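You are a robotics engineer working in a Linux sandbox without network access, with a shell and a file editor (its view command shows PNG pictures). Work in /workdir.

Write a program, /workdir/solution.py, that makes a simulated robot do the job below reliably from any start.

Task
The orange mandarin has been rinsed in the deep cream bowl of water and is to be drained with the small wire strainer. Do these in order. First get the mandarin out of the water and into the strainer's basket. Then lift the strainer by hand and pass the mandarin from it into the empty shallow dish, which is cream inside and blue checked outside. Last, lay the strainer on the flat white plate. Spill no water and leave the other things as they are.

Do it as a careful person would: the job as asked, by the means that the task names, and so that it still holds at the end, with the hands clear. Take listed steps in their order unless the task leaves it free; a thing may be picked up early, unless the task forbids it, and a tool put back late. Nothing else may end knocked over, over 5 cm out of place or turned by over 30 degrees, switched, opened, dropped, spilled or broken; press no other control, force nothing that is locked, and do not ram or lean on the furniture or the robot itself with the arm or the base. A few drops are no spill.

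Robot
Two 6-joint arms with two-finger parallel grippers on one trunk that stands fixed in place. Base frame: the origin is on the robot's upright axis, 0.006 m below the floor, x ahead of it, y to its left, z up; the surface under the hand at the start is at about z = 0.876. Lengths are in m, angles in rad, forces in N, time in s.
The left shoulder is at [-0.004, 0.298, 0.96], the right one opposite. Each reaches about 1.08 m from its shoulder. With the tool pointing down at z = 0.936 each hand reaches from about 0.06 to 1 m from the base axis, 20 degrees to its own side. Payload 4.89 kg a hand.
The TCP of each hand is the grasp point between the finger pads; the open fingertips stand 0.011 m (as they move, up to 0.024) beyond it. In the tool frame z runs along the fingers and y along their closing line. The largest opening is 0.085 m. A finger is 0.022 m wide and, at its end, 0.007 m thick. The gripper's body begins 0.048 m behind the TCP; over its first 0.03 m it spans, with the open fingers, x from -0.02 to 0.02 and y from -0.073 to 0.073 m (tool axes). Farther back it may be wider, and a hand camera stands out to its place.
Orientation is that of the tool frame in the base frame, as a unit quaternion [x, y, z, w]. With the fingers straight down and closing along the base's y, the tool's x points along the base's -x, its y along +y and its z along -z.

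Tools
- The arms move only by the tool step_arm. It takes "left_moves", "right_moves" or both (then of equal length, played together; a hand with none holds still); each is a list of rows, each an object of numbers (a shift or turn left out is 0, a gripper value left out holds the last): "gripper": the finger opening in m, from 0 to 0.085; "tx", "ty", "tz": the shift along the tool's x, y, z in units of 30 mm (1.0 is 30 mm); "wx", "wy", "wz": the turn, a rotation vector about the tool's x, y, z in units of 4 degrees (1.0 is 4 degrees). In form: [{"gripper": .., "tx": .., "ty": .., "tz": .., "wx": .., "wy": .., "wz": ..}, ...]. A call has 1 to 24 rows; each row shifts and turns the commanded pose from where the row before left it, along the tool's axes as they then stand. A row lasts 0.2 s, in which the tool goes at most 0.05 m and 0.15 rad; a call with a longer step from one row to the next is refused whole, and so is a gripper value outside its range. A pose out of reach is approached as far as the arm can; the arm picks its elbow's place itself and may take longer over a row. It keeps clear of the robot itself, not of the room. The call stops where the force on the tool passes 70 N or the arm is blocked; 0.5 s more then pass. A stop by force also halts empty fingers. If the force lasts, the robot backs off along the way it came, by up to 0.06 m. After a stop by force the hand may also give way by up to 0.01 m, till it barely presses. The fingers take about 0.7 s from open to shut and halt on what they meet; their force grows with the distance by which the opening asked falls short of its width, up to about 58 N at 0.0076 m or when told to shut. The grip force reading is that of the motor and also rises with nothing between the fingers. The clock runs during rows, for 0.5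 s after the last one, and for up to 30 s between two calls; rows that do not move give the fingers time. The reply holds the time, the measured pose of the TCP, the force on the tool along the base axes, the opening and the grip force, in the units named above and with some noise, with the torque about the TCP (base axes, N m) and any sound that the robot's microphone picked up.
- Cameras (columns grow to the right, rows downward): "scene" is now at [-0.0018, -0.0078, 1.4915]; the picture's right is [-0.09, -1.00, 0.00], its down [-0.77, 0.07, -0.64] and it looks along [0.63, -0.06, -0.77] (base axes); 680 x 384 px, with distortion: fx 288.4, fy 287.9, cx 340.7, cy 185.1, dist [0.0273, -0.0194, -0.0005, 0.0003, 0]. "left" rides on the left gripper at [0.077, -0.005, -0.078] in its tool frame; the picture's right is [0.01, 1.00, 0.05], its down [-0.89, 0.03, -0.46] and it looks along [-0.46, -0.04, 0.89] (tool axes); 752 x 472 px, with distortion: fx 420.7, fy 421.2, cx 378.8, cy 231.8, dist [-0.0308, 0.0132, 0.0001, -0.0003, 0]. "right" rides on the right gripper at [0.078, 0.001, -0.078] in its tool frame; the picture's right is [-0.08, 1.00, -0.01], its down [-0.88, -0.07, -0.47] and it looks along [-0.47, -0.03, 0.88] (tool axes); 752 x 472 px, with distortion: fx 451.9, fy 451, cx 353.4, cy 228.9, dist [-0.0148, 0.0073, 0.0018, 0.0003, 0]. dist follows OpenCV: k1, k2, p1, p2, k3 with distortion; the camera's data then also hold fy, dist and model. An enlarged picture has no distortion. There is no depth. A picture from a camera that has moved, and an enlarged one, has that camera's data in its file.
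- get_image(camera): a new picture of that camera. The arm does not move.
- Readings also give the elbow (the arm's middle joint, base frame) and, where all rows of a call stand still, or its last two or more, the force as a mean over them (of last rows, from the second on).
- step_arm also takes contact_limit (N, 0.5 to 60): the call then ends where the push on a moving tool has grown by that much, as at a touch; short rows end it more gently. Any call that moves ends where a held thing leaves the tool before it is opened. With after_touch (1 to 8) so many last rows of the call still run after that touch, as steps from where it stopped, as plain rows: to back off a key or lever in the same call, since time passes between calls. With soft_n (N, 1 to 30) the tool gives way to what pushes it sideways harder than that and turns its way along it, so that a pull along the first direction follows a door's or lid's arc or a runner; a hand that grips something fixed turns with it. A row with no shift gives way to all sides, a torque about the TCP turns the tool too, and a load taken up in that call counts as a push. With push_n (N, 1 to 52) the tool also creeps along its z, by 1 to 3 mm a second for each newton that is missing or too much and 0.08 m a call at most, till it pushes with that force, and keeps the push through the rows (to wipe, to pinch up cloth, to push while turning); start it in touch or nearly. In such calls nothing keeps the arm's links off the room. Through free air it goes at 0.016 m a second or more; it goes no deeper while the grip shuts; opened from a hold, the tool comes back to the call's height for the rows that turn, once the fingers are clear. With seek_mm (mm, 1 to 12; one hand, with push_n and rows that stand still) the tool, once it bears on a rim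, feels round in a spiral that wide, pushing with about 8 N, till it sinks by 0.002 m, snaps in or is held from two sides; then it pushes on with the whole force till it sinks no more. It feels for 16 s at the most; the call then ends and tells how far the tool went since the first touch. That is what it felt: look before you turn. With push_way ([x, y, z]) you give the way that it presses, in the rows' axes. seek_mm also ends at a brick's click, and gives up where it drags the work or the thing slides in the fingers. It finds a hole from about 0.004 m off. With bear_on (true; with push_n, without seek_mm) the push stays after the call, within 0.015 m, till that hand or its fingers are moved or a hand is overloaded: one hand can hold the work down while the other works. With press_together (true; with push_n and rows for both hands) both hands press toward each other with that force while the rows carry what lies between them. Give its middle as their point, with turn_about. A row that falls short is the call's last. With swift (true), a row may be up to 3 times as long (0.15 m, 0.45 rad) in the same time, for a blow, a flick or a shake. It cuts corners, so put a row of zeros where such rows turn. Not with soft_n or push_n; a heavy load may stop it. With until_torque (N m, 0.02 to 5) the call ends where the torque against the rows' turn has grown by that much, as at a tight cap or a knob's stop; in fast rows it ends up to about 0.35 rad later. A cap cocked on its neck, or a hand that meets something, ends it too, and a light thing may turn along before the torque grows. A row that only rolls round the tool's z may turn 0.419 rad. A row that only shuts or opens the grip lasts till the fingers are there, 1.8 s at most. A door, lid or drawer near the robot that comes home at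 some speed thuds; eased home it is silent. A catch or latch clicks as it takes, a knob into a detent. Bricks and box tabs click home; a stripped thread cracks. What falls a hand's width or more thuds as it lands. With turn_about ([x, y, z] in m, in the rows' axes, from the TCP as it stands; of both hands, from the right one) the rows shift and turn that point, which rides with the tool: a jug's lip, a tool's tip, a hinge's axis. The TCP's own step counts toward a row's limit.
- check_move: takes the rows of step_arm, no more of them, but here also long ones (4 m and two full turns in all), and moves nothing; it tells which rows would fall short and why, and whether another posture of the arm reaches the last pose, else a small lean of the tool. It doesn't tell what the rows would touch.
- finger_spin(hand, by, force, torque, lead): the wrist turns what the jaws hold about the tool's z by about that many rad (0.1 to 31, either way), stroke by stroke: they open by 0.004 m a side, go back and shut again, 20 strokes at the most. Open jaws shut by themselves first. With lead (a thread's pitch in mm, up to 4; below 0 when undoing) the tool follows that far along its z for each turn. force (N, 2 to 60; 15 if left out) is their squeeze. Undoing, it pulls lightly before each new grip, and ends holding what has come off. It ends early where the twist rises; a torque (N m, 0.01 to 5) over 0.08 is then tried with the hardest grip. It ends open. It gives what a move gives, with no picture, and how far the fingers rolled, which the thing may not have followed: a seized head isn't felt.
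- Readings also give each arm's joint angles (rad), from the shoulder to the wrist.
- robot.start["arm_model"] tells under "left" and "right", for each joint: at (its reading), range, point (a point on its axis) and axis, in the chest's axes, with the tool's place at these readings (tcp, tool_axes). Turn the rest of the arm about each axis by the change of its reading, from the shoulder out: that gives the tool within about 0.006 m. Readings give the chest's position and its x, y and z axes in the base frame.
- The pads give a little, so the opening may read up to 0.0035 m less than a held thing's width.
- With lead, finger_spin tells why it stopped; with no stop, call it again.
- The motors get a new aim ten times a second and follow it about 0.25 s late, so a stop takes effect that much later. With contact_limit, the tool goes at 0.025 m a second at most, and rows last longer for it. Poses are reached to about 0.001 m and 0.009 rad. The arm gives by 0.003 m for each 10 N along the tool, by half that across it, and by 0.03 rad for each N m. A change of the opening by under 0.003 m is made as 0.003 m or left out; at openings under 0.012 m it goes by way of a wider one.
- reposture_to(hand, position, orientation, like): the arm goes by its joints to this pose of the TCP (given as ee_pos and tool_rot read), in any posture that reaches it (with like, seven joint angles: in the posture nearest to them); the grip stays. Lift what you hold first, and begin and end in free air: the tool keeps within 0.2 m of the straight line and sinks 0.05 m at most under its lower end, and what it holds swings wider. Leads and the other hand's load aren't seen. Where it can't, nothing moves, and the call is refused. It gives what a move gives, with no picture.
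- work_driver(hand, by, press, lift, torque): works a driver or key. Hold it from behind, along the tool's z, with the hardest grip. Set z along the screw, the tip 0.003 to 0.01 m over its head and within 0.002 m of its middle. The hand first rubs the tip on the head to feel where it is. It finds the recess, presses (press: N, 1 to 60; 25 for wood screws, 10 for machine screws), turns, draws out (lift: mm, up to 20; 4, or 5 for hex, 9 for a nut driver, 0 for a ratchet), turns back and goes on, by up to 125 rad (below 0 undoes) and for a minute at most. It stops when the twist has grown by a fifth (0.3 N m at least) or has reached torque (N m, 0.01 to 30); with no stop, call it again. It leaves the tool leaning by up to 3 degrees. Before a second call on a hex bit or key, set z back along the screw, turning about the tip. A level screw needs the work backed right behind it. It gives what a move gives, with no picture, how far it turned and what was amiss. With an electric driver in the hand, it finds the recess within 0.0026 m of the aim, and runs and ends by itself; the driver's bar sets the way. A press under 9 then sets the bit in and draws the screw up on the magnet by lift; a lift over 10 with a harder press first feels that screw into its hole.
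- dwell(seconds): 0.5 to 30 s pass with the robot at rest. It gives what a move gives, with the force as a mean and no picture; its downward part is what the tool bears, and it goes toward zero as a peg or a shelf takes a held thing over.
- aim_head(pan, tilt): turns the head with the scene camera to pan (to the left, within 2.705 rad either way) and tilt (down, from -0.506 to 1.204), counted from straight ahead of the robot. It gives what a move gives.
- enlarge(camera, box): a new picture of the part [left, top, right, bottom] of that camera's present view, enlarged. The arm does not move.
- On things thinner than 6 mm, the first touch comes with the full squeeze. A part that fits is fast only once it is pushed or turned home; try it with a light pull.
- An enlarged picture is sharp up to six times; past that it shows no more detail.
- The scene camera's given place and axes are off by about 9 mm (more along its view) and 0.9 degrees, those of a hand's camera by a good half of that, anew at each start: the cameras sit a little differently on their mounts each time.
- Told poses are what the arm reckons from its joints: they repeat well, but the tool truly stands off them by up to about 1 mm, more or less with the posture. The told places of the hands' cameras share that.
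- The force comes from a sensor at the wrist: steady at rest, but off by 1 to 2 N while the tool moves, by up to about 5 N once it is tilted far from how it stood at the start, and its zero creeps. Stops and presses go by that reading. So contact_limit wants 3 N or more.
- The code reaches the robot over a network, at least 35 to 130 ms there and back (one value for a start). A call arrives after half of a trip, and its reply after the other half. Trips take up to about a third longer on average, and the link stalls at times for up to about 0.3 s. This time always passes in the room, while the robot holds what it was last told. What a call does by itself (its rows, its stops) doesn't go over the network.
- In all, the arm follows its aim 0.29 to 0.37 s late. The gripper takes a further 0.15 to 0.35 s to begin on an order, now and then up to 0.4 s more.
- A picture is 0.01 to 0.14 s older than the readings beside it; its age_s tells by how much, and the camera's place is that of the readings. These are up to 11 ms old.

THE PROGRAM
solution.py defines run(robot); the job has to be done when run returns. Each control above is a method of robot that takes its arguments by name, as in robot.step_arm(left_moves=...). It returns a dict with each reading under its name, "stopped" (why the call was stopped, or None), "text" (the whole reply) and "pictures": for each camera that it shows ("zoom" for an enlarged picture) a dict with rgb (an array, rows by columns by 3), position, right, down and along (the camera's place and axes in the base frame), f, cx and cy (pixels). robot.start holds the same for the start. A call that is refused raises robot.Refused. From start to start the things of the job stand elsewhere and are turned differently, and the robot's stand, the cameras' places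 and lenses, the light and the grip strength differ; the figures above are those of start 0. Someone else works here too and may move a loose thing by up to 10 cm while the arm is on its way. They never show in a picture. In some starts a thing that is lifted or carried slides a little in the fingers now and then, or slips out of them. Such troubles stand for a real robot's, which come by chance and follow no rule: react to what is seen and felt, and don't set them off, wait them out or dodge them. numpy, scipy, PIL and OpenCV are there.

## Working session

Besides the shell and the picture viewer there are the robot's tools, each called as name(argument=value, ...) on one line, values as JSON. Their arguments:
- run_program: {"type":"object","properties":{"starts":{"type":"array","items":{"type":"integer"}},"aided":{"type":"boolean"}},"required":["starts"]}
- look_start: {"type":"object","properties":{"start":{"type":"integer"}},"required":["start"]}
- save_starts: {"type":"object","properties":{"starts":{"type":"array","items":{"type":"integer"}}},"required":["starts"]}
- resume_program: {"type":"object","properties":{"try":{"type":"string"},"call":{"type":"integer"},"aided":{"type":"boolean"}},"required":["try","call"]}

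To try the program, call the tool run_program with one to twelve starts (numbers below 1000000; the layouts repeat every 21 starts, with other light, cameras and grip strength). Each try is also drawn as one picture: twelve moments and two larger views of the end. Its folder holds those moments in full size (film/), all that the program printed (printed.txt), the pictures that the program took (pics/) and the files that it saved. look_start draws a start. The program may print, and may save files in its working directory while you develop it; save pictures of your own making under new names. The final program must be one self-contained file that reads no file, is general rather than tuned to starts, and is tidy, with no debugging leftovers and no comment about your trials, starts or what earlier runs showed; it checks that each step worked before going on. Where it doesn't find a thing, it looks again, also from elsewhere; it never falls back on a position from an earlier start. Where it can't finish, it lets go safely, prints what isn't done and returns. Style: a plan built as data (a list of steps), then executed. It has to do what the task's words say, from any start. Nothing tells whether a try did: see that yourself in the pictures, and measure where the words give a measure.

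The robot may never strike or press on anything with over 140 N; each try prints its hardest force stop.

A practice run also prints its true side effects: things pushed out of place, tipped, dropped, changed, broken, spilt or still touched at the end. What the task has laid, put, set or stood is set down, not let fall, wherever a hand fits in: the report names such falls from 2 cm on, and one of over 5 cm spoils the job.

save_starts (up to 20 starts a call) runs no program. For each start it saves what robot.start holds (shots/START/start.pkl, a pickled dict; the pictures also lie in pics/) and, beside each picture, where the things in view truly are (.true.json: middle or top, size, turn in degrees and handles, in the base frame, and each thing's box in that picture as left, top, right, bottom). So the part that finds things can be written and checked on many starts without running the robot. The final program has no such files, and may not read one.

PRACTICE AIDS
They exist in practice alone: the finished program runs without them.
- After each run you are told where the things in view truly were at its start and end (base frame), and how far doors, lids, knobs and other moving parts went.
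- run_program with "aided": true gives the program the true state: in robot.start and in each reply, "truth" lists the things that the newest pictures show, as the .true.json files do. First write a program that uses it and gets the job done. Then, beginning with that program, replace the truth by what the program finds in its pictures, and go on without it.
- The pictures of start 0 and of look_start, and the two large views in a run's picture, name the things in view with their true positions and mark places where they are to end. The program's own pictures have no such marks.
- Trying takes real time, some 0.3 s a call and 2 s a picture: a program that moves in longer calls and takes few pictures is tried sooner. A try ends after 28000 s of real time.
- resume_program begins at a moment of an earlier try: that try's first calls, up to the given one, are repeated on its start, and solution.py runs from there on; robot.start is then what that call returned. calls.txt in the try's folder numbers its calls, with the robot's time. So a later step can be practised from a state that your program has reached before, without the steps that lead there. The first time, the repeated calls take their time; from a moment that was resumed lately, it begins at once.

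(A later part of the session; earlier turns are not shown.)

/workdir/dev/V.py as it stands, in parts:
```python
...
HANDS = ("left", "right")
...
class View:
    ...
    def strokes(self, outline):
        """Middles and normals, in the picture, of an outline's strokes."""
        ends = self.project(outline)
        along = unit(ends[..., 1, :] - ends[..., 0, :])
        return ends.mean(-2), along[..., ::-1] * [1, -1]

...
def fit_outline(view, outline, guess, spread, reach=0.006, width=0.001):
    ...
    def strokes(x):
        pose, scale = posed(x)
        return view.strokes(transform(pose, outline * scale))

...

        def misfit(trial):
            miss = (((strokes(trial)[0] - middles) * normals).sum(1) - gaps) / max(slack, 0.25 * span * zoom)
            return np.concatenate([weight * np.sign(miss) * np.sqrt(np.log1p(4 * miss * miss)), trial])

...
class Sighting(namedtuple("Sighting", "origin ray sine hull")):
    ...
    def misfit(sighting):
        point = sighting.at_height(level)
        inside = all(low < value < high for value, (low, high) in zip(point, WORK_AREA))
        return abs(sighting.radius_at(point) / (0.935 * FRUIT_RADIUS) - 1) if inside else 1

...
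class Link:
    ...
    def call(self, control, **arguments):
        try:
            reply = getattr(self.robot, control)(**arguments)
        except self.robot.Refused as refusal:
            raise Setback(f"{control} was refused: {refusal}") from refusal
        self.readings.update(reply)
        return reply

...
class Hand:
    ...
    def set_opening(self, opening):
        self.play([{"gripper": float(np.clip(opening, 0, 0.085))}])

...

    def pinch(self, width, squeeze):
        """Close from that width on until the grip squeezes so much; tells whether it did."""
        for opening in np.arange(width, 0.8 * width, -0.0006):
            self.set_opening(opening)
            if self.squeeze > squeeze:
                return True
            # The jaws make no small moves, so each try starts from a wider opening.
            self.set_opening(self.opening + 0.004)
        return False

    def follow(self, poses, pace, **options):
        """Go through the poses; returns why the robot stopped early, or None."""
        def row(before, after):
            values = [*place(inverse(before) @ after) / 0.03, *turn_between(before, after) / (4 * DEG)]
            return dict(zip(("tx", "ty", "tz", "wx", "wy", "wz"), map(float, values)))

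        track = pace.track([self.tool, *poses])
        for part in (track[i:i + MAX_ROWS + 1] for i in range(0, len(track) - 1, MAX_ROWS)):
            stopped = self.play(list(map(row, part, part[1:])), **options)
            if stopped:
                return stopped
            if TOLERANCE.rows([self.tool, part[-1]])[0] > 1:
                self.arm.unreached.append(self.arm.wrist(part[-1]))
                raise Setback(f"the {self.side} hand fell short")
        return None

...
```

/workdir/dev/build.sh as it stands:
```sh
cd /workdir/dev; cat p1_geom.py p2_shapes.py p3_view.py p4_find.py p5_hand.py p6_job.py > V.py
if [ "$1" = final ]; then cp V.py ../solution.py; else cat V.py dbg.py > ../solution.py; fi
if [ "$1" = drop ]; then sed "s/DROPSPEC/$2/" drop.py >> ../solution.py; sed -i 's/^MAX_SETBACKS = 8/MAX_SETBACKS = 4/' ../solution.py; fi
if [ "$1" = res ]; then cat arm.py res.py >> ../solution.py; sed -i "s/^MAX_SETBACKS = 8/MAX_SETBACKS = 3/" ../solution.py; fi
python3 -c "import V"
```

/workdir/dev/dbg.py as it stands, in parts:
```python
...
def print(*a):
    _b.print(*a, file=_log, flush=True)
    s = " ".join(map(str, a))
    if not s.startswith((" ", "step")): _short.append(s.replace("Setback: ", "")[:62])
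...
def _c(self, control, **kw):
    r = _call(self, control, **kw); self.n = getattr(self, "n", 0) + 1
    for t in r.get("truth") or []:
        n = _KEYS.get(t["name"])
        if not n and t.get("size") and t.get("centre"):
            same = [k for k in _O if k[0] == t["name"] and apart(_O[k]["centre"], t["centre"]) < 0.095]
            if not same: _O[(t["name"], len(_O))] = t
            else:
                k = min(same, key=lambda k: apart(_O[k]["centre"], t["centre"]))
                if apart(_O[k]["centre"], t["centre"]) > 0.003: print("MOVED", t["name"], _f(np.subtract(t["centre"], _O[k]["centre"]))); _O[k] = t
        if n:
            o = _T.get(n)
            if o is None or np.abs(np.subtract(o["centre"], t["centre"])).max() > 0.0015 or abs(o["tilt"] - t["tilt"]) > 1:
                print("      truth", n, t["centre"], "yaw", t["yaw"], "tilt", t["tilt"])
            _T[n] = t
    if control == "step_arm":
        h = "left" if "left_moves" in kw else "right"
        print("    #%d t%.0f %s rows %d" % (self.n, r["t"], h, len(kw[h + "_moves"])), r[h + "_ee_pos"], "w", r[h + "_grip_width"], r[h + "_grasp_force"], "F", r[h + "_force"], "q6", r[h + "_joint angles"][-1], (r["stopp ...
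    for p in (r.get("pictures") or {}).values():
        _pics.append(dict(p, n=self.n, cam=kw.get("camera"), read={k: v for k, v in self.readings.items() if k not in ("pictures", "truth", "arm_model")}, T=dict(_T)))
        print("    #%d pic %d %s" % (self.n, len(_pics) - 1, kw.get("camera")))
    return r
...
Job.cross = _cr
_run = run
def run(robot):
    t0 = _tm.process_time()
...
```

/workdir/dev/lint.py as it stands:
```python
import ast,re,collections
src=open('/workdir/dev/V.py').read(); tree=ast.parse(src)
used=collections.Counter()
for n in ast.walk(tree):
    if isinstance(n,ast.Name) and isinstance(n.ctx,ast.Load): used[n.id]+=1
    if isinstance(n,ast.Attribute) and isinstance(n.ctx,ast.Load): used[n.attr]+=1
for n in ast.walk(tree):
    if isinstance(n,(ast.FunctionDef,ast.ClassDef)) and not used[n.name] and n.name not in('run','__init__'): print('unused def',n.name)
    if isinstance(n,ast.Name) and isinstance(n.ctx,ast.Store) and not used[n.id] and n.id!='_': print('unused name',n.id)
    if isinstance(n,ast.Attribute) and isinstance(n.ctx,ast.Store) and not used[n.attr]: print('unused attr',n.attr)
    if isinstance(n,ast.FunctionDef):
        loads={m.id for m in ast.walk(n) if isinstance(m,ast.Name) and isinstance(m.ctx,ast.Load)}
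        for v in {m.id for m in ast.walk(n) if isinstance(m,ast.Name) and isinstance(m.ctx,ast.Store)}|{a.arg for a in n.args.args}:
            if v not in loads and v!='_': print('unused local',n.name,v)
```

run_program(starts=[1003,1013,1048,1070,1073,1077,1055], aided=true)

```text
start 1003: the program ran to its end; ended at 142 s after 103 calls; force stops 0; side effects: mandarin is still touched; picture: runs/063_start1003/film.png
truly, at the start (base frame, m): mandarin middle [0.494, 0.267, 0.895], turned -77.0 degrees; tea strainer middle [0.566, -0.207, 0.887], turned 128.0 degrees; checked dish middle [0.565, 0.003, 0.879], turned 162.0 degrees; side plate middle [0.808, 0.325, 0.874], turned -88.0 degrees; cereal bowl middle [0.494, 0.267, 0.898], turned -77.0 degrees; tea bag middle [0.681, 0.24, 0.867]; sponge middle [0.748, -0.359, 0.88]; enamel mug middle [0.738, 0.095, 0.904], turned -147.0 degrees; tea bag middle [0.678, 0.305, 0.867]; enamel mug middle [0.711, -0.04, 0.904], turned -85.0 degrees
truly, at the end (base frame, m): mandarin middle [0.494, 0.267, 0.895], turned -77.0 degrees; tea strainer middle [0.566, -0.207, 0.887], turned 128.0 degrees; checked dish middle [0.565, 0.003, 0.879], turned 162.0 degrees; side plate middle [0.808, 0.325, 0.874], turned -88.0 degrees; cereal bowl middle [0.494, 0.267, 0.898], turned -77.0 degrees; tea bag middle [0.678, 0.305, 0.867]; tea bag middle [0.681, 0.24, 0.867]; utensil drawer middle [0.522, 0.463, 0.734], slid to 0.0 (shut 0.0, open 0.36); enamel mug middle [0.738, 0.095, 0.904], turned -147.0 degrees; enamel mug middle [0.711, -0.04, 0.904], turned -85.0 degrees
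truly, parts that move: utensil drawer slides from 0 (shut) to 360 (open) mm: 0 at the start, 0 to 0 on the way, 0 at the end; dial turns from 0 (shut) to 355 (open) degrees: 0 at the start, 0 to 0 on the way, 0 at the end; linen drawer slides from 0 (shut) to 360 (open) mm: 0 at the start, 0 to 0 on the way, 0 at the end
3 3 2 4 2 4 3 2 3 3 [59.4: 58.5/19 60.7/4 60.7/3] 2 2 4 [59.4: 62.5/1 60.7/2 60.7/1] 3

start 1013: the program ran to its end; ended at 129 s after 102 calls; force stops 0; side effects: mandarin is still touched; picture: runs/063_start1013/film.png
truly, at the start (base frame, m): mandarin middle [0.457, 0.228, 0.906], turned -90.0 degrees; tea strainer middle [0.455, -0.231, 0.898], turned 153.0 degrees; checked dish middle [0.43, 0.038, 0.89], turned -72.0 degrees; side plate middle [0.786, 0.272, 0.885], turned -80.0 degrees; cereal bowl middle [0.457, 0.229, 0.909], turned -90.0 degrees; enamel mug middle [0.651, -0.013, 0.915], turned -170.0 degrees; enamel mug middle [0.668, 0.147, 0.915], turned 153.0 degrees; sponge middle [0.72, -0.442, 0.891]; tea bag middle [0.647, 0.22, 0.878]; linen drawer middle [0.552, -0.229, 0.745], slid to 0.0 (shut 0.0, open 0.36); tea bag middle [0.644, 0.285, 0.878]; milk pan middle [0.831, -0.348, 0.924], turned 102.0 degrees
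truly, at the end (base frame, m): mandarin middle [0.458, 0.228, 0.906], turned -89.0 degrees; tea strainer middle [0.455, -0.231, 0.898], turned 153.0 degrees; checked dish middle [0.43, 0.038, 0.89], turned -72.0 degrees; side plate middle [0.786, 0.272, 0.885], turned -80.0 degrees; cereal bowl middle [0.457, 0.229, 0.909], turned -90.0 degrees; tea bag middle [0.647, 0.22, 0.878]; tea bag middle [0.644, 0.285, 0.878]; enamel mug middle [0.668, 0.147, 0.915], turned 153.0 degrees; utensil drawer middle [0.489, 0.443, 0.745], slid to 0.0 (shut 0.0, open 0.36); enamel mug middle [0.651, -0.013, 0.915], turned -170.0 degrees; dial middle [0.618, 0.664, 0.923], turned to 0.0 degrees (shut 0.0, open 355.0); kitchen timer middle [0.618, 0.664, 0.892], turned -102.0 degrees
truly, parts that move: linen drawer slides from 0 (shut) to 360 (open) mm: 0 at the start, 0 to 0 on the way, 0 at the end; dial turns from 0 (shut) to 355 (open) degrees: 0 at the start, 0 to 0 on the way, 0 at the end; utensil drawer slides from 0 (shut) to 360 (open) mm: 0 at the start, 0 to 0 on the way, 0 at the end
5 6 4 6 4 [58.8: 57.6/41 61.2/0 59.2/4] 0 2 2 3 0 2 2 3 1 2

start 1048: the program ran to its end; ended at 130 s after 103 calls; force stops 0; side effects: mandarin is still touched; picture: runs/063_start1048/film.png
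truly, at the start (base frame, m): mandarin middle [0.449, 0.269, 0.903], turned -102.0 degrees; tea strainer middle [0.381, -0.136, 0.896], turned 74.0 degrees; checked dish middle [0.454, 0.067, 0.887], turned 17.0 degrees; side plate middle [0.726, 0.503, 0.882], turned -174.0 degrees; cereal bowl middle [0.449, 0.269, 0.906], turned -102.0 degrees; tea bag middle [0.613, 0.302, 0.875]; tea bag middle [0.613, 0.237, 0.875]; enamel mug middle [0.723, -0.014, 0.912], turned -81.0 degrees; enamel mug middle [0.662, 0.157, 0.912], turned 180.0 degrees; washing-up liquid pump middle [0.918, 0.452, 1.044], slid to -0.0 (shut 0.0, open 0.013); dial middle [0.63, 0.704, 0.92], turned to 0.0 degrees (shut 0.0, open 355.0); kitchen timer middle [0.63, 0.704, 0.889], turned -78.0 degrees; lid middle [0.963, 0.334, 1.082], turned -41.0 degrees; salt shaker middle [0.769, 0.674, 0.914], turned -75.0 degrees; sugar bowl lid middle [0.788, 0.126, 0.944], turned -45.0 degrees; utensil drawer middle [0.464, 0.466, 0.743], slid to 0.0 (shut 0.0, open 0.36)
truly, at the end (base frame, m): mandarin middle [0.449, 0.269, 0.903], turned -105.0 degrees; tea strainer middle [0.381, -0.136, 0.896], turned 74.0 degrees; checked dish middle [0.454, 0.067, 0.887], turned 17.0 degrees; side plate middle [0.726, 0.503, 0.882], turned -174.0 degrees; cereal bowl middle [0.449, 0.269, 0.906], turned -102.0 degrees; tea bag middle [0.613, 0.302, 0.875]; tea bag middle [0.613, 0.237, 0.875]; enamel mug middle [0.662, 0.157, 0.912], turned 180.0 degrees; utensil drawer middle [0.464, 0.466, 0.743], slid to 0.0 (shut 0.0, open 0.36); sugar bowl middle [0.788, 0.126, 0.903], turned -45.0 degrees; sugar bowl lid middle [0.788, 0.126, 0.944], turned -45.0 degrees; enamel mug middle [0.723, -0.014, 0.912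], turned -81.0 degrees; draining board middle [0.6, -0.64, 0.877], turned -87.0 degrees
truly, parts that move: washing-up liquid pump slides from 0 (shut) to 13 (open) mm: -0 at the start, -0 to -0 on the way, -0 at the end; dial turns from 0 (shut) to 355 (open) degrees: 0 at the start, 0 to 0 on the way, 0 at the end; utensil drawer slides from 0 (shut) to 360 (open) mm: 0 at the start, 0 to 0 on the way, 0 at the end; linen drawer slides from 0 (shut) to 360 (open) mm: 0 at the start, 0 to 0 on the way, 0 at the end
0 2 1 2 1 2 1 2 2 2 1 2 0 1 0 1

start 1070: the program ran to its end; ended at 126 s after 102 calls; force stops 0; side effects: mandarin is still touched; picture: runs/063_start1070/film.png
truly, at the start (base frame, m): mandarin middle [0.492, 0.194, 0.9], turned -107.0 degrees; tea strainer middle [0.431, -0.297, 0.892], turned 45.0 degrees; checked dish middle [0.526, -0.021, 0.884], turned -153.0 degrees; side plate middle [0.824, 0.281, 0.879], turned 50.0 degrees; cereal bowl middle [0.492, 0.194, 0.903], turned -107.0 degrees; milk pan middle [0.68, -0.4, 0.917], turned 43.0 degrees; tea bag middle [0.668, 0.168, 0.872]; tea bag middle [0.674, 0.233, 0.872]; sponge middle [0.653, -0.453, 0.885]; enamel mug middle [0.753, 0.071, 0.909], turned 134.0 degrees; enamel mug middle [0.654, -0.076, 0.909], turned -144.0 degrees; sugar bowl lid middle [0.879, 0.07, 0.947], turned -122.0 degrees; sugar bowl middle [0.879, 0.07, 0.902], turned -122.0 degrees; linen drawer middle [0.511, -0.263, 0.739], slid to 0.0 (shut 0.0, open 0.36); kettle lid middle [0.883, -0.194, 0.982], turned 135.0 degrees; draining board middle [0.569, -0.703, 0.874], turned -92.0 degrees
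truly, at the end (base frame, m): mandarin middle [0.492, 0.193, 0.9], turned -106.0 degrees; tea strainer middle [0.431, -0.297, 0.892], turned 45.0 degrees; checked dish middle [0.526, -0.021, 0.884], turned -153.0 degrees; side plate middle [0.824, 0.281, 0.879], turned 50.0 degrees; cereal bowl middle [0.492, 0.194, 0.903], turned -107.0 degrees; tea bag middle [0.668, 0.168, 0.872]; tea bag middle [0.674, 0.233, 0.872]; utensil drawer middle [0.543, 0.412, 0.739], slid to 0.0 (shut 0.0, open 0.36); enamel mug middle [0.753, 0.071, 0.909], turned 134.0 degrees; enamel mug middle [0.654, -0.076, 0.909], turned -144.0 degrees
truly, parts that move: linen drawer slides from 0 (shut) to 360 (open) mm: 0 at the start, 0 to 0 on the way, 0 at the end; utensil drawer slides from 0 (shut) to 360 (open) mm: 0 at the start, 0 to 0 on the way, 0 at the end; dial turns from 0 (shut) to 355 (open) degrees: 0 at the start, 0 to 0 on the way, 0 at the end
4 6 4 5 4 6 4 6 5 4 4 6 4 6 4 5

start 1073: the program ran to its end; ended at 144 s after 103 calls; force stops 0; side effects: mandarin is still touched; picture: runs/063_start1073/film.png
truly, at the start (base frame, m): mandarin middle [0.533, 0.228, 0.9], turned -91.0 degrees; tea strainer middle [0.57, -0.173, 0.892], turned 39.0 degrees; checked dish middle [0.442, 0.05, 0.884], turned 17.0 degrees; side plate middle [0.793, 0.434, 0.879], turned -40.0 degrees; cereal bowl middle [0.533, 0.228, 0.903], turned -91.0 degrees; tea bag middle [0.699, 0.283, 0.872]; tea bag middle [0.697, 0.218, 0.872]; enamel mug middle [0.671, 0.124, 0.909], turned 163.0 degrees
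truly, at the end (base frame, m): mandarin middle [0.533, 0.228, 0.9], turned -91.0 degrees; tea strainer middle [0.57, -0.173, 0.892], turned 39.0 degrees; checked dish middle [0.442, 0.05, 0.884], turned 17.0 degrees; cereal bowl middle [0.533, 0.228, 0.903], turned -91.0 degrees; tea bag middle [0.697, 0.218, 0.872]; tea bag middle [0.699, 0.283, 0.872]; enamel mug middle [0.671, 0.124, 0.909], turned 163.0 degrees; utensil drawer middle [0.556, 0.453, 0.739], slid to 0.0 (shut 0.0, open 0.36); enamel mug middle [0.788, -0.002, 0.909], turned -148.0 degrees; sugar bowl middle [0.879, 0.15, 0.903], turned -93.0 degrees; sugar bowl lid middle [0.879, 0.15, 0.95], turned -93.0 degrees; draining board middle [0.654, -0.657, 0.874], turned -89.0 degrees
truly, parts that move: utensil drawer slides from 0 (shut) to 360 (open) mm: 0 at the start, 0 to 0 on the way, 0 at the end; dial turns from 0 (shut) to 355 (open) degrees: 0 at the start, 0 to 0 on the way, 0 at the end; linen drawer slides from 0 (shut) to 360 (open) mm: 0 at the start, 0 to 0 on the way, 0 at the end
3 2 2 2 [59.4: 61.6/0 66.1/0 60.5/2] 3 2 3 2 2 [59.4: 68.8/2 60.5/2 60.5/3] 2 3 2 [59.4: 69.1/0 58.9/0 60.8/2] [58.8: 67.1/2 59.9/4 60.5/3]

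start 1077: the program ran to its end; ended at 136 s after 103 calls; force stops 0; side effects: mandarin is still touched; picture: runs/063_start1077/film.png
truly, at the start (base frame, m): mandarin middle [0.489, 0.149, 0.892], turned -94.0 degrees; tea strainer middle [0.431, -0.289, 0.885], turned 174.0 degrees; checked dish middle [0.396, -0.112, 0.877], turned -91.0 degrees; side plate middle [0.818, 0.19, 0.871], turned -69.0 degrees; cereal bowl middle [0.489, 0.149, 0.895], turned -94.0 degrees; tea bag middle [0.641, 0.122, 0.864]; tea bag middle [0.651, 0.186, 0.864]; enamel mug middle [0.637, -0.017, 0.901], turned 172.0 degrees; sponge middle [0.597, -0.511, 0.88]; milk pan middle [0.691, -0.408, 0.91], turned 90.0 degrees; enamel mug middle [0.681, -0.127, 0.901], turned -172.0 degrees; kettle lid middle [0.825, -0.268, 0.974], turned 131.0 degrees; linen drawer middle [0.458, -0.298, 0.732], slid to 0.0 (shut 0.0, open 0.36); stove kettle middle [0.834, -0.278, 0.953], turned 131.0 degrees; sugar bowl lid middle [0.862, -0.072, 0.934], turned -101.0 degrees; lid middle [0.94, 0.045, 0.961], turned -102.0 degrees
truly, at the end (base frame, m): mandarin middle [0.49, 0.149, 0.892], turned -94.0 degrees; tea strainer middle [0.431, -0.289, 0.885], turned 174.0 degrees; checked dish middle [0.396, -0.112, 0.877], turned -91.0 degrees; side plate middle [0.818, 0.19, 0.871], turned -69.0 degrees; cereal bowl middle [0.489, 0.149, 0.895], turned -94.0 degrees; tea bag middle [0.641, 0.122, 0.864]; tea bag middle [0.651, 0.186, 0.864]; enamel mug middle [0.637, -0.017, 0.901], turned 172.0 degrees; utensil drawer middle [0.531, 0.373, 0.732], slid to 0.0 (shut 0.0, open 0.36); enamel mug middle [0.681, -0.127, 0.901], turned -172.0 degrees
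truly, parts that move: linen drawer slides from 0 (shut) to 360 (open) mm: 0 at the start, 0 to 0 on the way, 0 at the end; utensil drawer slides from 0 (shut) to 360 (open) mm: 0 at the start, 0 to 0 on the way, 0 at the end; dial turns from 0 (shut) to 355 (open) degrees: 0 at the start, 0 to 0 on the way, 0 at the end
4 4 [59.4: 63.1/1 59.5/2 59.5/2] 3 2 3 2 2 2 3 1 [58.8: 61.7/0 59.3/2 59.3/1] 0 1 1 2

start 1055: the program ran to its end; ended at 131 s after 102 calls; force stops 0; side effects: mandarin is still touched; picture: runs/063_start1055/film.png
truly, at the start (base frame, m): mandarin middle [0.457, 0.228, 0.906], turned -90.0 degrees; tea strainer middle [0.455, -0.231, 0.898], turned 153.0 degrees; checked dish middle [0.43, 0.038, 0.89], turned -72.0 degrees; side plate middle [0.786, 0.272, 0.885], turned -80.0 degrees; cereal bowl middle [0.457, 0.229, 0.909], turned -90.0 degrees; enamel mug middle [0.668, 0.147, 0.915], turned 153.0 degrees; tea bag middle [0.647, 0.22, 0.878]; tea bag middle [0.644, 0.285, 0.878]; enamel mug middle [0.651, -0.013, 0.915], turned -170.0 degrees; sugar bowl lid middle [0.865, 0.063, 0.946], turned -83.0 degrees; sponge middle [0.72, -0.442, 0.891]
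truly, at the end (base frame, m): mandarin middle [0.458, 0.228, 0.906], turned -89.0 degrees; tea strainer middle [0.455, -0.231, 0.898], turned 153.0 degrees; checked dish middle [0.43, 0.038, 0.89], turned -72.0 degrees; side plate middle [0.786, 0.272, 0.885], turned -80.0 degrees; cereal bowl middle [0.457, 0.228, 0.909], turned -90.0 degrees; tea bag middle [0.647, 0.22, 0.878]; tea bag middle [0.644, 0.285, 0.878]; enamel mug middle [0.668, 0.147, 0.915], turned 153.0 degrees; utensil drawer middle [0.489, 0.443, 0.745], slid to 0.0 (shut 0.0, open 0.36); enamel mug middle [0.651, -0.013, 0.915], turned -170.0 degrees; dial middle [0.618, 0.664, 0.923], turned to 0.0 degrees (shut 0.0, open 355.0); kitchen timer middle [0.618, 0.664, 0.892], turned -102.0 degrees
truly, parts that move: dial turns from 0 (shut) to 355 (open) degrees: 0 at the start, 0 to 0 on the way, 0 at the end; utensil drawer slides from 0 (shut) to 360 (open) mm: 0 at the start, 0 to 0 on the way, 0 at the end; linen drawer slides from 0 (shut) to 360 (open) mm: 0 at the start, 0 to 0 on the way, 0 at the end
5 6 4 6 4 5 4 6 3 6 3 6 4 5 4 5
```

```bash
cd /workdir/dev; cat > /tmp/e.py <<'E'
s=open('p5_hand.py').read()
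a=s.index('    def pinch('); b=s.index('    def follow(')
s=s[:a]+'''    def pinch(self, width, squeeze):
        """Close on a soft thing of about that width until the grip steadily squeezes so much; tells whether it does."""
        for opening in np.arange(0.94 * width, 0.8 * width, -0.0008):
            # The jaws make no small moves, so they come from a wider opening each time.
            self.set_opening(opening + 0.007)
            self.set_opening(opening)
            if self.fingers_settle() and self.squeeze > squeeze:
                return True
        return False

    def fingers_settle(self):
        """Give the fingers time to finish their move; tells whether the opening then reads steady."""
        for _ in range(4):
            before = self.opening
            self.link.call("dwell", seconds=0.5)
            if abs(self.opening - before) < 0.0005:
                return True
        return False

'''+s[b:]
open('p5_hand.py','w').write(s)
s=open('p3_view.py').read()
s=s.replace('def misfit(trial)','def misfit(values)').replace('strokes(trial)','strokes(values)').replace('miss)), trial])','miss)), values])')
open('p3_view.py','w').write(s)
s=open('dbg.py').read()
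s=s.replace('''    for p in (r.get("pictures")''','''    if control == "dwell": print("    #%d dwell" % self.n, [(r[h + "_grip_width"], r[h + "_grasp_force"]) for h in HANDS])
    for p in (r.get("pictures")''',1)
s=s.replace('_run = run\n','''_pinch = Hand.pinch
def _p(self, *a):
    n = self.link.n; ok = _pinch(self, *a); print("pinch %d calls %.1f/%.1f" % (self.link.n - n, 1e3 * self.opening, self.squeeze)); return ok
Hand.pinch = _p
_run = run
''',1)
open('dbg.py','w').write(s)
E
python3 /tmp/e.py; bash build.sh; grep -n -i trial V.py; awk 'length>120' V.py; python3 lint.py
```

```text
(no output)
```

run_program(starts=[1057,1075,2006,1073,1003,1013,1036,1048], aided=true)

```text
start 1057: the program ran to its end; ended at 227 s after 123 calls; force stops 0; side effects: none; picture: runs/064_start1057/film.png
truly, at the start (base frame, m): mandarin middle [0.434, 0.284, 0.905], turned -96.0 degrees; tea strainer middle [0.547, -0.17, 0.898], turned 116.0 degrees; checked dish middle [0.386, 0.007, 0.89], turned -87.0 degrees; side plate middle [0.69, 0.476, 0.884], turned 162.0 degrees; cereal bowl middle [0.434, 0.284, 0.908], turned -96.0 degrees; enamel mug middle [0.61, 0.164, 0.914], turned 155.0 degrees; sponge middle [0.67, -0.387, 0.892]; tea bag middle [0.62, 0.254, 0.878]; milk pan middle [0.736, -0.287, 0.923], turned 116.0 degrees; tea bag middle [0.619, 0.319, 0.878]; enamel mug middle [0.729, 0.018, 0.914], turned -178.0 degrees; linen drawer middle [0.509, -0.191, 0.745], slid to 0.0 (shut 0.0, open 0.36)
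truly, at the end (base frame, m): mandarin middle [0.384, 0.007, 0.902], turned -101.0 degrees; tea strainer middle [0.687, 0.479, 0.908], turned -61.0 degrees; checked dish middle [0.389, 0.013, 0.89], turned -87.0 degrees; side plate middle [0.69, 0.476, 0.884], turned 162.0 degrees; cereal bowl middle [0.434, 0.284, 0.908], turned -96.0 degrees; draining board middle [0.611, -0.623, 0.88], turned -86.0 degrees; tea bag middle [0.619, 0.319, 0.878]; left igniter button middle [0.501, -0.886, 0.871], slid to -0.0 (shut 0.0, open 0.003)
truly, parts that move: linen drawer slides from 0 (shut) to 360 (open) mm: 0 at the start, 0 to 0 on the way, 0 at the end; left igniter button slides from 0 (shut) to 3 (open) mm: -0 at the start, -0 to -0 on the way, -0 at the end; utensil drawer slides from 0 (shut) to 360 (open) mm: 0 at the start, 0 to 0 on the way, 0 at the end; dial turns from 0 (shut) to 355 (open) degrees: 0 at the start, 0 to 0 on the way, 0 at the end; aisle light switch turns from 0 (shut) to 48 (open) degrees: -0 at the start, -0 to -0 on the way, -0 at the end; washing-up liquid pump slides from 0 (shut) to 13 (open) mm: -0 at the start, -0 to -0 on the way, -0 at the end; spray bottle trigger turns from 0 (shut) to 20 (open) degrees: -0 at the start, -0 to -0 on the way, -0 at the end
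pinch 3 calls 59.3/4.7 | Done. | cpu 15 pics 47

start 1075: the program ran to its end; ended at 225 s after 121 calls; force stops 0; side effects: none; picture: runs/064_start1075/film.png
truly, at the start (base frame, m): mandarin middle [0.493, 0.228, 0.9], turned -97.0 degrees; tea strainer middle [0.455, -0.2, 0.893], turned 156.0 degrees; checked dish middle [0.415, 0.047, 0.885], turned 176.0 degrees; side plate middle [0.781, 0.356, 0.879], turned 150.0 degrees; cereal bowl middle [0.493, 0.228, 0.903], turned -97.0 degrees; enamel mug middle [0.671, -0.027, 0.909], turned -131.0 degrees; enamel mug middle [0.679, 0.134, 0.909], turned -174.0 degrees; tea bag middle [0.644, 0.226, 0.872]; sponge middle [0.647, -0.431, 0.886]; tea bag middle [0.645, 0.291, 0.872]; milk pan middle [0.735, -0.305, 0.916], turned 133.0 degrees; linen drawer middle [0.526, -0.217, 0.74], slid to 0.0 (shut 0.0, open 0.36); kettle lid middle [0.905, -0.097, 0.982], turned 63.0 degrees; stove kettle middle [0.899, -0.109, 0.961], turned 63.0 degrees
truly, at the end (base frame, m): mandarin middle [0.418, 0.038, 0.897], turned 32.0 degrees; tea strainer middle [0.783, 0.363, 0.903], turned -104.0 degrees; checked dish middle [0.415, 0.049, 0.885], turned 176.0 degrees; side plate middle [0.781, 0.356, 0.879], turned 149.0 degrees; cereal bowl middle [0.493, 0.228, 0.903], turned -97.0 degrees; draining board middle [0.621, -0.65, 0.874], turned -87.0 degrees; dial middle [0.623, 0.694, 0.917], turned to 0.0 degrees (shut 0.0, open 355.0)
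truly, parts that move: linen drawer slides from 0 (shut) to 360 (open) mm: 0 at the start, 0 to 0 on the way, 0 at the end; dial turns from 0 (shut) to 355 (open) degrees: 0 at the start, 0 to 0 on the way, 0 at the end; utensil drawer slides from 0 (shut) to 360 (open) mm: 0 at the start, 0 to 0 on the way, 0 at the end; washing-up liquid pump slides from 0 (shut) to 13 (open) mm: -0 at the start, -0 to -0 on the way, -0 at the end
pinch 3 calls 59.7/8.1 | Done. | cpu 14 pics 46

start 2006: the program ran to its end; ended at 196 s after 100 calls; force stops 0; side effects: none; picture: runs/064_start2006/film.png
truly, at the start (base frame, m): mandarin middle [0.583, 0.182, 0.894], turned -77.0 degrees; tea strainer middle [0.512, -0.178, 0.887], turned -77.0 degrees; checked dish middle [0.506, 0.024, 0.878], turned 87.0 degrees; side plate middle [0.892, 0.24, 0.873], turned -37.0 degrees; cereal bowl middle [0.583, 0.182, 0.897], turned -77.0 degrees; enamel mug middle [0.723, -0.128, 0.903], turned -140.0 degrees; tea bag middle [0.728, 0.157, 0.866]; tea bag middle [0.735, 0.221, 0.866]; enamel mug middle [0.708, 0.047, 0.903], turned 141.0 degrees
truly, at the end (base frame, m): mandarin middle [0.52, 0.039, 0.89], turned -13.0 degrees; tea strainer middle [0.89, 0.247, 0.897], turned -59.0 degrees; checked dish middle [0.508, 0.024, 0.878], turned 87.0 degrees; side plate middle [0.892, 0.24, 0.873], turned -37.0 degrees; draining board middle [0.605, -0.711, 0.868], turned -94.0 degrees
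truly, parts that move: utensil drawer slides from 0 (shut) to 360 (open) mm: 0 at the start, 0 to 0 on the way, 0 at the end; dial turns from 0 (shut) to 355 (open) degrees: 0 at the start, 0 to 0 on the way, 0 at the end; linen drawer slides from 0 (shut) to 360 (open) mm: 0 at the start, 0 to 0 on the way, 0 at the end; washing-up liquid pump slides from 0 (shut) to 13 (open) mm: -0 at the start, -0 to -0 on the way, -0 at the end
pinch 3 calls 60.9/9.6 | Done. | cpu 13 pics 40

start 1073: the program ran to its end; ended at 187 s after 105 calls; force stops 0; side effects: none; picture: runs/064_start1073/film.png
truly, at the start (base frame, m): mandarin middle [0.533, 0.228, 0.9], turned -91.0 degrees; tea strainer middle [0.57, -0.173, 0.892], turned 39.0 degrees; checked dish middle [0.442, 0.05, 0.884], turned 17.0 degrees; side plate middle [0.793, 0.434, 0.879], turned -40.0 degrees; cereal bowl middle [0.533, 0.228, 0.903], turned -91.0 degrees; tea bag middle [0.699, 0.283, 0.872]; tea bag middle [0.697, 0.218, 0.872]; enamel mug middle [0.671, 0.124, 0.909], turned 163.0 degrees
truly, at the end (base frame, m): mandarin middle [0.427, 0.074, 0.896], turned 63.0 degrees; tea strainer middle [0.794, 0.424, 0.902], turned 90.0 degrees; checked dish middle [0.438, 0.057, 0.884], turned 17.0 degrees; side plate middle [0.793, 0.434, 0.879], turned -40.0 degrees; cereal bowl middle [0.533, 0.228, 0.903], turned -91.0 degrees; draining board middle [0.654, -0.657, 0.874], turned -89.0 degrees
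truly, parts that move: utensil drawer slides from 0 (shut) to 360 (open) mm: 0 at the start, 0 to 0 on the way, 0 at the end; dial turns from 0 (shut) to 355 (open) degrees: 0 at the start, 0 to 0 on the way, 0 at the end; linen drawer slides from 0 (shut) to 360 (open) mm: 0 at the start, 0 to 0 on the way, 0 at the end; washing-up liquid pump slides from 0 (shut) to 13 (open) mm: -0 at the start, -0 to -0 on the way, -0 at the end; spray bottle trigger turns from 0 (shut) to 20 (open) degrees: -0 at the start, -0 to -0 on the way, -0 at the end
pinch 10 calls 59.2/6.4 | Done. | cpu 12 pics 40

start 1003: the program ran to its end; ended at 221 s after 120 calls; force stops 0; side effects: none; picture: runs/064_start1003/film.png
truly, at the start (base frame, m): mandarin middle [0.494, 0.267, 0.895], turned -77.0 degrees; tea strainer middle [0.566, -0.207, 0.887], turned 128.0 degrees; checked dish middle [0.565, 0.003, 0.879], turned 162.0 degrees; side plate middle [0.808, 0.325, 0.874], turned -88.0 degrees; cereal bowl middle [0.494, 0.267, 0.898], turned -77.0 degrees; tea bag middle [0.681, 0.24, 0.867]; sponge middle [0.748, -0.359, 0.88]; enamel mug middle [0.738, 0.095, 0.904], turned -147.0 degrees; tea bag middle [0.678, 0.305, 0.867]; enamel mug middle [0.711, -0.04, 0.904], turned -85.0 degrees
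truly, at the end (base frame, m): mandarin middle [0.557, 0.002, 0.891], turned -63.0 degrees; tea strainer middle [0.807, 0.332, 0.897], turned -75.0 degrees; checked dish middle [0.569, 0.007, 0.879], turned 162.0 degrees; side plate middle [0.808, 0.325, 0.874], turned -88.0 degrees; cereal bowl middle [0.494, 0.267, 0.898], turned -77.0 degrees
truly, parts that move: utensil drawer slides from 0 (shut) to 360 (open) mm: 0 at the start, 0 to 0 on the way, 0 at the end; dial turns from 0 (shut) to 355 (open) degrees: 0 at the start, 0 to 0 on the way, 0 at the end; linen drawer slides from 0 (shut) to 360 (open) mm: 0 at the start, 0 to 0 on the way, 0 at the end; washing-up liquid pump slides from 0 (shut) to 13 (open) mm: -0 at the start, -0 to -0 on the way, -0 at the end
pinch 3 calls 60.5/4.3 | Done. | cpu 14 pics 45

start 1013: the program ran to its end; ended at 187 s after 105 calls; force stops 0; side effects: checked dish was pushed out of place; picture: runs/064_start1013/film.png
truly, at the start (base frame, m): mandarin middle [0.457, 0.228, 0.906], turned -90.0 degrees; tea strainer middle [0.455, -0.231, 0.898], turned 153.0 degrees; checked dish middle [0.43, 0.038, 0.89], turned -72.0 degrees; side plate middle [0.786, 0.272, 0.885], turned -80.0 degrees; cereal bowl middle [0.457, 0.229, 0.909], turned -90.0 degrees; enamel mug middle [0.651, -0.013, 0.915], turned -170.0 degrees; enamel mug middle [0.668, 0.147, 0.915], turned 153.0 degrees; sponge middle [0.72, -0.442, 0.891]; tea bag middle [0.647, 0.22, 0.878]; linen drawer middle [0.552, -0.229, 0.745], slid to 0.0 (shut 0.0, open 0.36); tea bag middle [0.644, 0.285, 0.878]; milk pan middle [0.831, -0.348, 0.924], turned 102.0 degrees
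truly, at the end (base frame, m): mandarin middle [0.402, 0.104, 0.902], turned -27.0 degrees; tea strainer middle [0.779, 0.261, 0.908], turned 61.0 degrees; checked dish middle [0.426, 0.106, 0.89], turned -89.0 degrees; side plate middle [0.786, 0.272, 0.885], turned -80.0 degrees; cereal bowl middle [0.458, 0.232, 0.909], turned -90.0 degrees; dial middle [0.618, 0.664, 0.923], turned to 0.0 degrees (shut 0.0, open 355.0); kitchen timer middle [0.618, 0.664, 0.892], turned -102.0 degrees; draining board middle [0.669, -0.657, 0.88], turned -84.0 degrees
truly, parts that move: linen drawer slides from 0 (shut) to 360 (open) mm: 0 at the start, 0 to 0 on the way, 0 at the end; dial turns from 0 (shut) to 355 (open) degrees: 0 at the start, 0 to 0 on the way, 0 at the end; utensil drawer slides from 0 (shut) to 360 (open) mm: 0 at the start, 0 to 0 on the way, 0 at the end; washing-up liquid pump slides from 0 (shut) to 13 (open) mm: -0 at the start, -0 to -0 on the way, -0 at the end
pinch 3 calls 60.0/7.2 | the basket isn't under the mandarin | Done. | cpu 14 pics 43

start 1036: the program ran to its end; ended at 237 s after 132 calls; force stops 0; side effects: none; picture: runs/064_start1036/film.png
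truly, at the start (base frame, m): mandarin middle [0.434, 0.284, 0.905], turned -96.0 degrees; tea strainer middle [0.547, -0.17, 0.898], turned 116.0 degrees; checked dish middle [0.386, 0.007, 0.89], turned -87.0 degrees; side plate middle [0.69, 0.476, 0.884], turned 162.0 degrees; cereal bowl middle [0.434, 0.284, 0.908], turned -96.0 degrees; enamel mug middle [0.61, 0.164, 0.914], turned 155.0 degrees; tea bag middle [0.62, 0.254, 0.878]; tea bag middle [0.619, 0.319, 0.878]; sponge middle [0.67, -0.387, 0.892]; milk pan middle [0.736, -0.287, 0.923], turned 116.0 degrees; enamel mug middle [0.729, 0.018, 0.914], turned -178.0 degrees; sugar bowl lid middle [0.858, 0.175, 0.95], turned -83.0 degrees; linen drawer middle [0.509, -0.191, 0.745], slid to 0.0 (shut 0.0, open 0.36); sugar bowl middle [0.858, 0.175, 0.907], turned -83.0 degrees; kettle lid middle [0.898, -0.029, 0.987], turned 89.0 degrees
truly, at the end (base frame, m): mandarin middle [0.372, -0.014, 0.902], turned -83.0 degrees; tea strainer middle [0.687, 0.482, 0.908], turned -60.0 degrees; checked dish middle [0.382, 0.007, 0.89], turned -89.0 degrees; side plate middle [0.69, 0.476, 0.884], turned 162.0 degrees; cereal bowl middle [0.434, 0.284, 0.908], turned -96.0 degrees; draining board middle [0.611, -0.623, 0.88], turned -86.0 degrees; tea bag middle [0.619, 0.319, 0.878]; left igniter button middle [0.501, -0.886, 0.871], slid to -0.0 (shut 0.0, open 0.003)
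truly, parts that move: linen drawer slides from 0 (shut) to 360 (open) mm: 0 at the start, 0 to 0 on the way, 0 at the end; left igniter button slides from 0 (shut) to 3 (open) mm: -0 at the start, -0 to -0 on the way, -0 at the end; utensil drawer slides from 0 (shut) to 360 (open) mm: 0 at the start, 0 to 0 on the way, 0 at the end; dial turns from 0 (shut) to 355 (open) degrees: 0 at the start, 0 to 0 on the way, 0 at the end; fridge switch turns from 0 (shut) to 48 (open) degrees: 48 at the start, 48 to 48 on the way, 48 at the end; water pump switch turns from 0 (shut) to 48 (open) degrees: 48 at the start, 48 to 48 on the way, 48 at the end; bench light switch turns from 0 (shut) to 48 (open) degrees: 48 at the start, 48 to 48 on the way, 48 at the end; aisle light switch turns from 0 (shut) to 48 (open) degrees: -0 at the start, -0 to -0 on the way, -0 at the end
pinch 6 calls 58.3/5.5 | Done. | cpu 18 pics 52

start 1048: the program ran to its end; ended at 222 s after 123 calls; force stops 0; side effects: none; picture: runs/064_start1048/film.png
truly, at the start (base frame, m): mandarin middle [0.449, 0.269, 0.903], turned -102.0 degrees; tea strainer middle [0.381, -0.136, 0.896], turned 74.0 degrees; checked dish middle [0.454, 0.067, 0.887], turned 17.0 degrees; side plate middle [0.726, 0.503, 0.882], turned -174.0 degrees; cereal bowl middle [0.449, 0.269, 0.906], turned -102.0 degrees; tea bag middle [0.613, 0.302, 0.875]; tea bag middle [0.613, 0.237, 0.875]; enamel mug middle [0.723, -0.014, 0.912], turned -81.0 degrees; enamel mug middle [0.662, 0.157, 0.912], turned 180.0 degrees; washing-up liquid pump middle [0.918, 0.452, 1.044], slid to -0.0 (shut 0.0, open 0.013); dial middle [0.63, 0.704, 0.92], turned to 0.0 degrees (shut 0.0, open 355.0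); kitchen timer middle [0.63, 0.704, 0.889], turned -78.0 degrees; lid middle [0.963, 0.334, 1.082], turned -41.0 degrees; salt shaker middle [0.769, 0.674, 0.914], turned -75.0 degrees; sugar bowl lid middle [0.788, 0.126, 0.944], turned -45.0 degrees; utensil drawer middle [0.464, 0.466, 0.743], slid to 0.0 (shut 0.0, open 0.36)
truly, at the end (base frame, m): mandarin middle [0.431, 0.053, 0.899], turned -18.0 degrees; tea strainer middle [0.726, 0.508, 0.906], turned -90.0 degrees; checked dish middle [0.444, 0.061, 0.887], turned 16.0 degrees; side plate middle [0.726, 0.503, 0.882], turned -174.0 degrees; cereal bowl middle [0.449, 0.269, 0.906], turned -102.0 degrees; draining board middle [0.6, -0.64, 0.877], turned -87.0 degrees; dial middle [0.63, 0.704, 0.92], turned to 0.0 degrees (shut 0.0, open 355.0); tea bag middle [0.613, 0.302, 0.875]
truly, parts that move: washing-up liquid pump slides from 0 (shut) to 13 (open) mm: -0 at the start, -0 to -0 on the way, -0 at the end; dial turns from 0 (shut) to 355 (open) degrees: 0 at the start, 0 to 0 on the way, 0 at the end; utensil drawer slides from 0 (shut) to 360 (open) mm: 0 at the start, 0 to 0 on the way, 0 at the end; linen drawer slides from 0 (shut) to 360 (open) mm: 0 at the start, 0 to 0 on the way, 0 at the end; spray bottle trigger turns from 0 (shut) to 20 (open) degrees: -0 at the start, -0 to -0 on the way, -0 at the end
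pinch 7 calls 59.1/5.8 | Done. | cpu 14 pics 44
```

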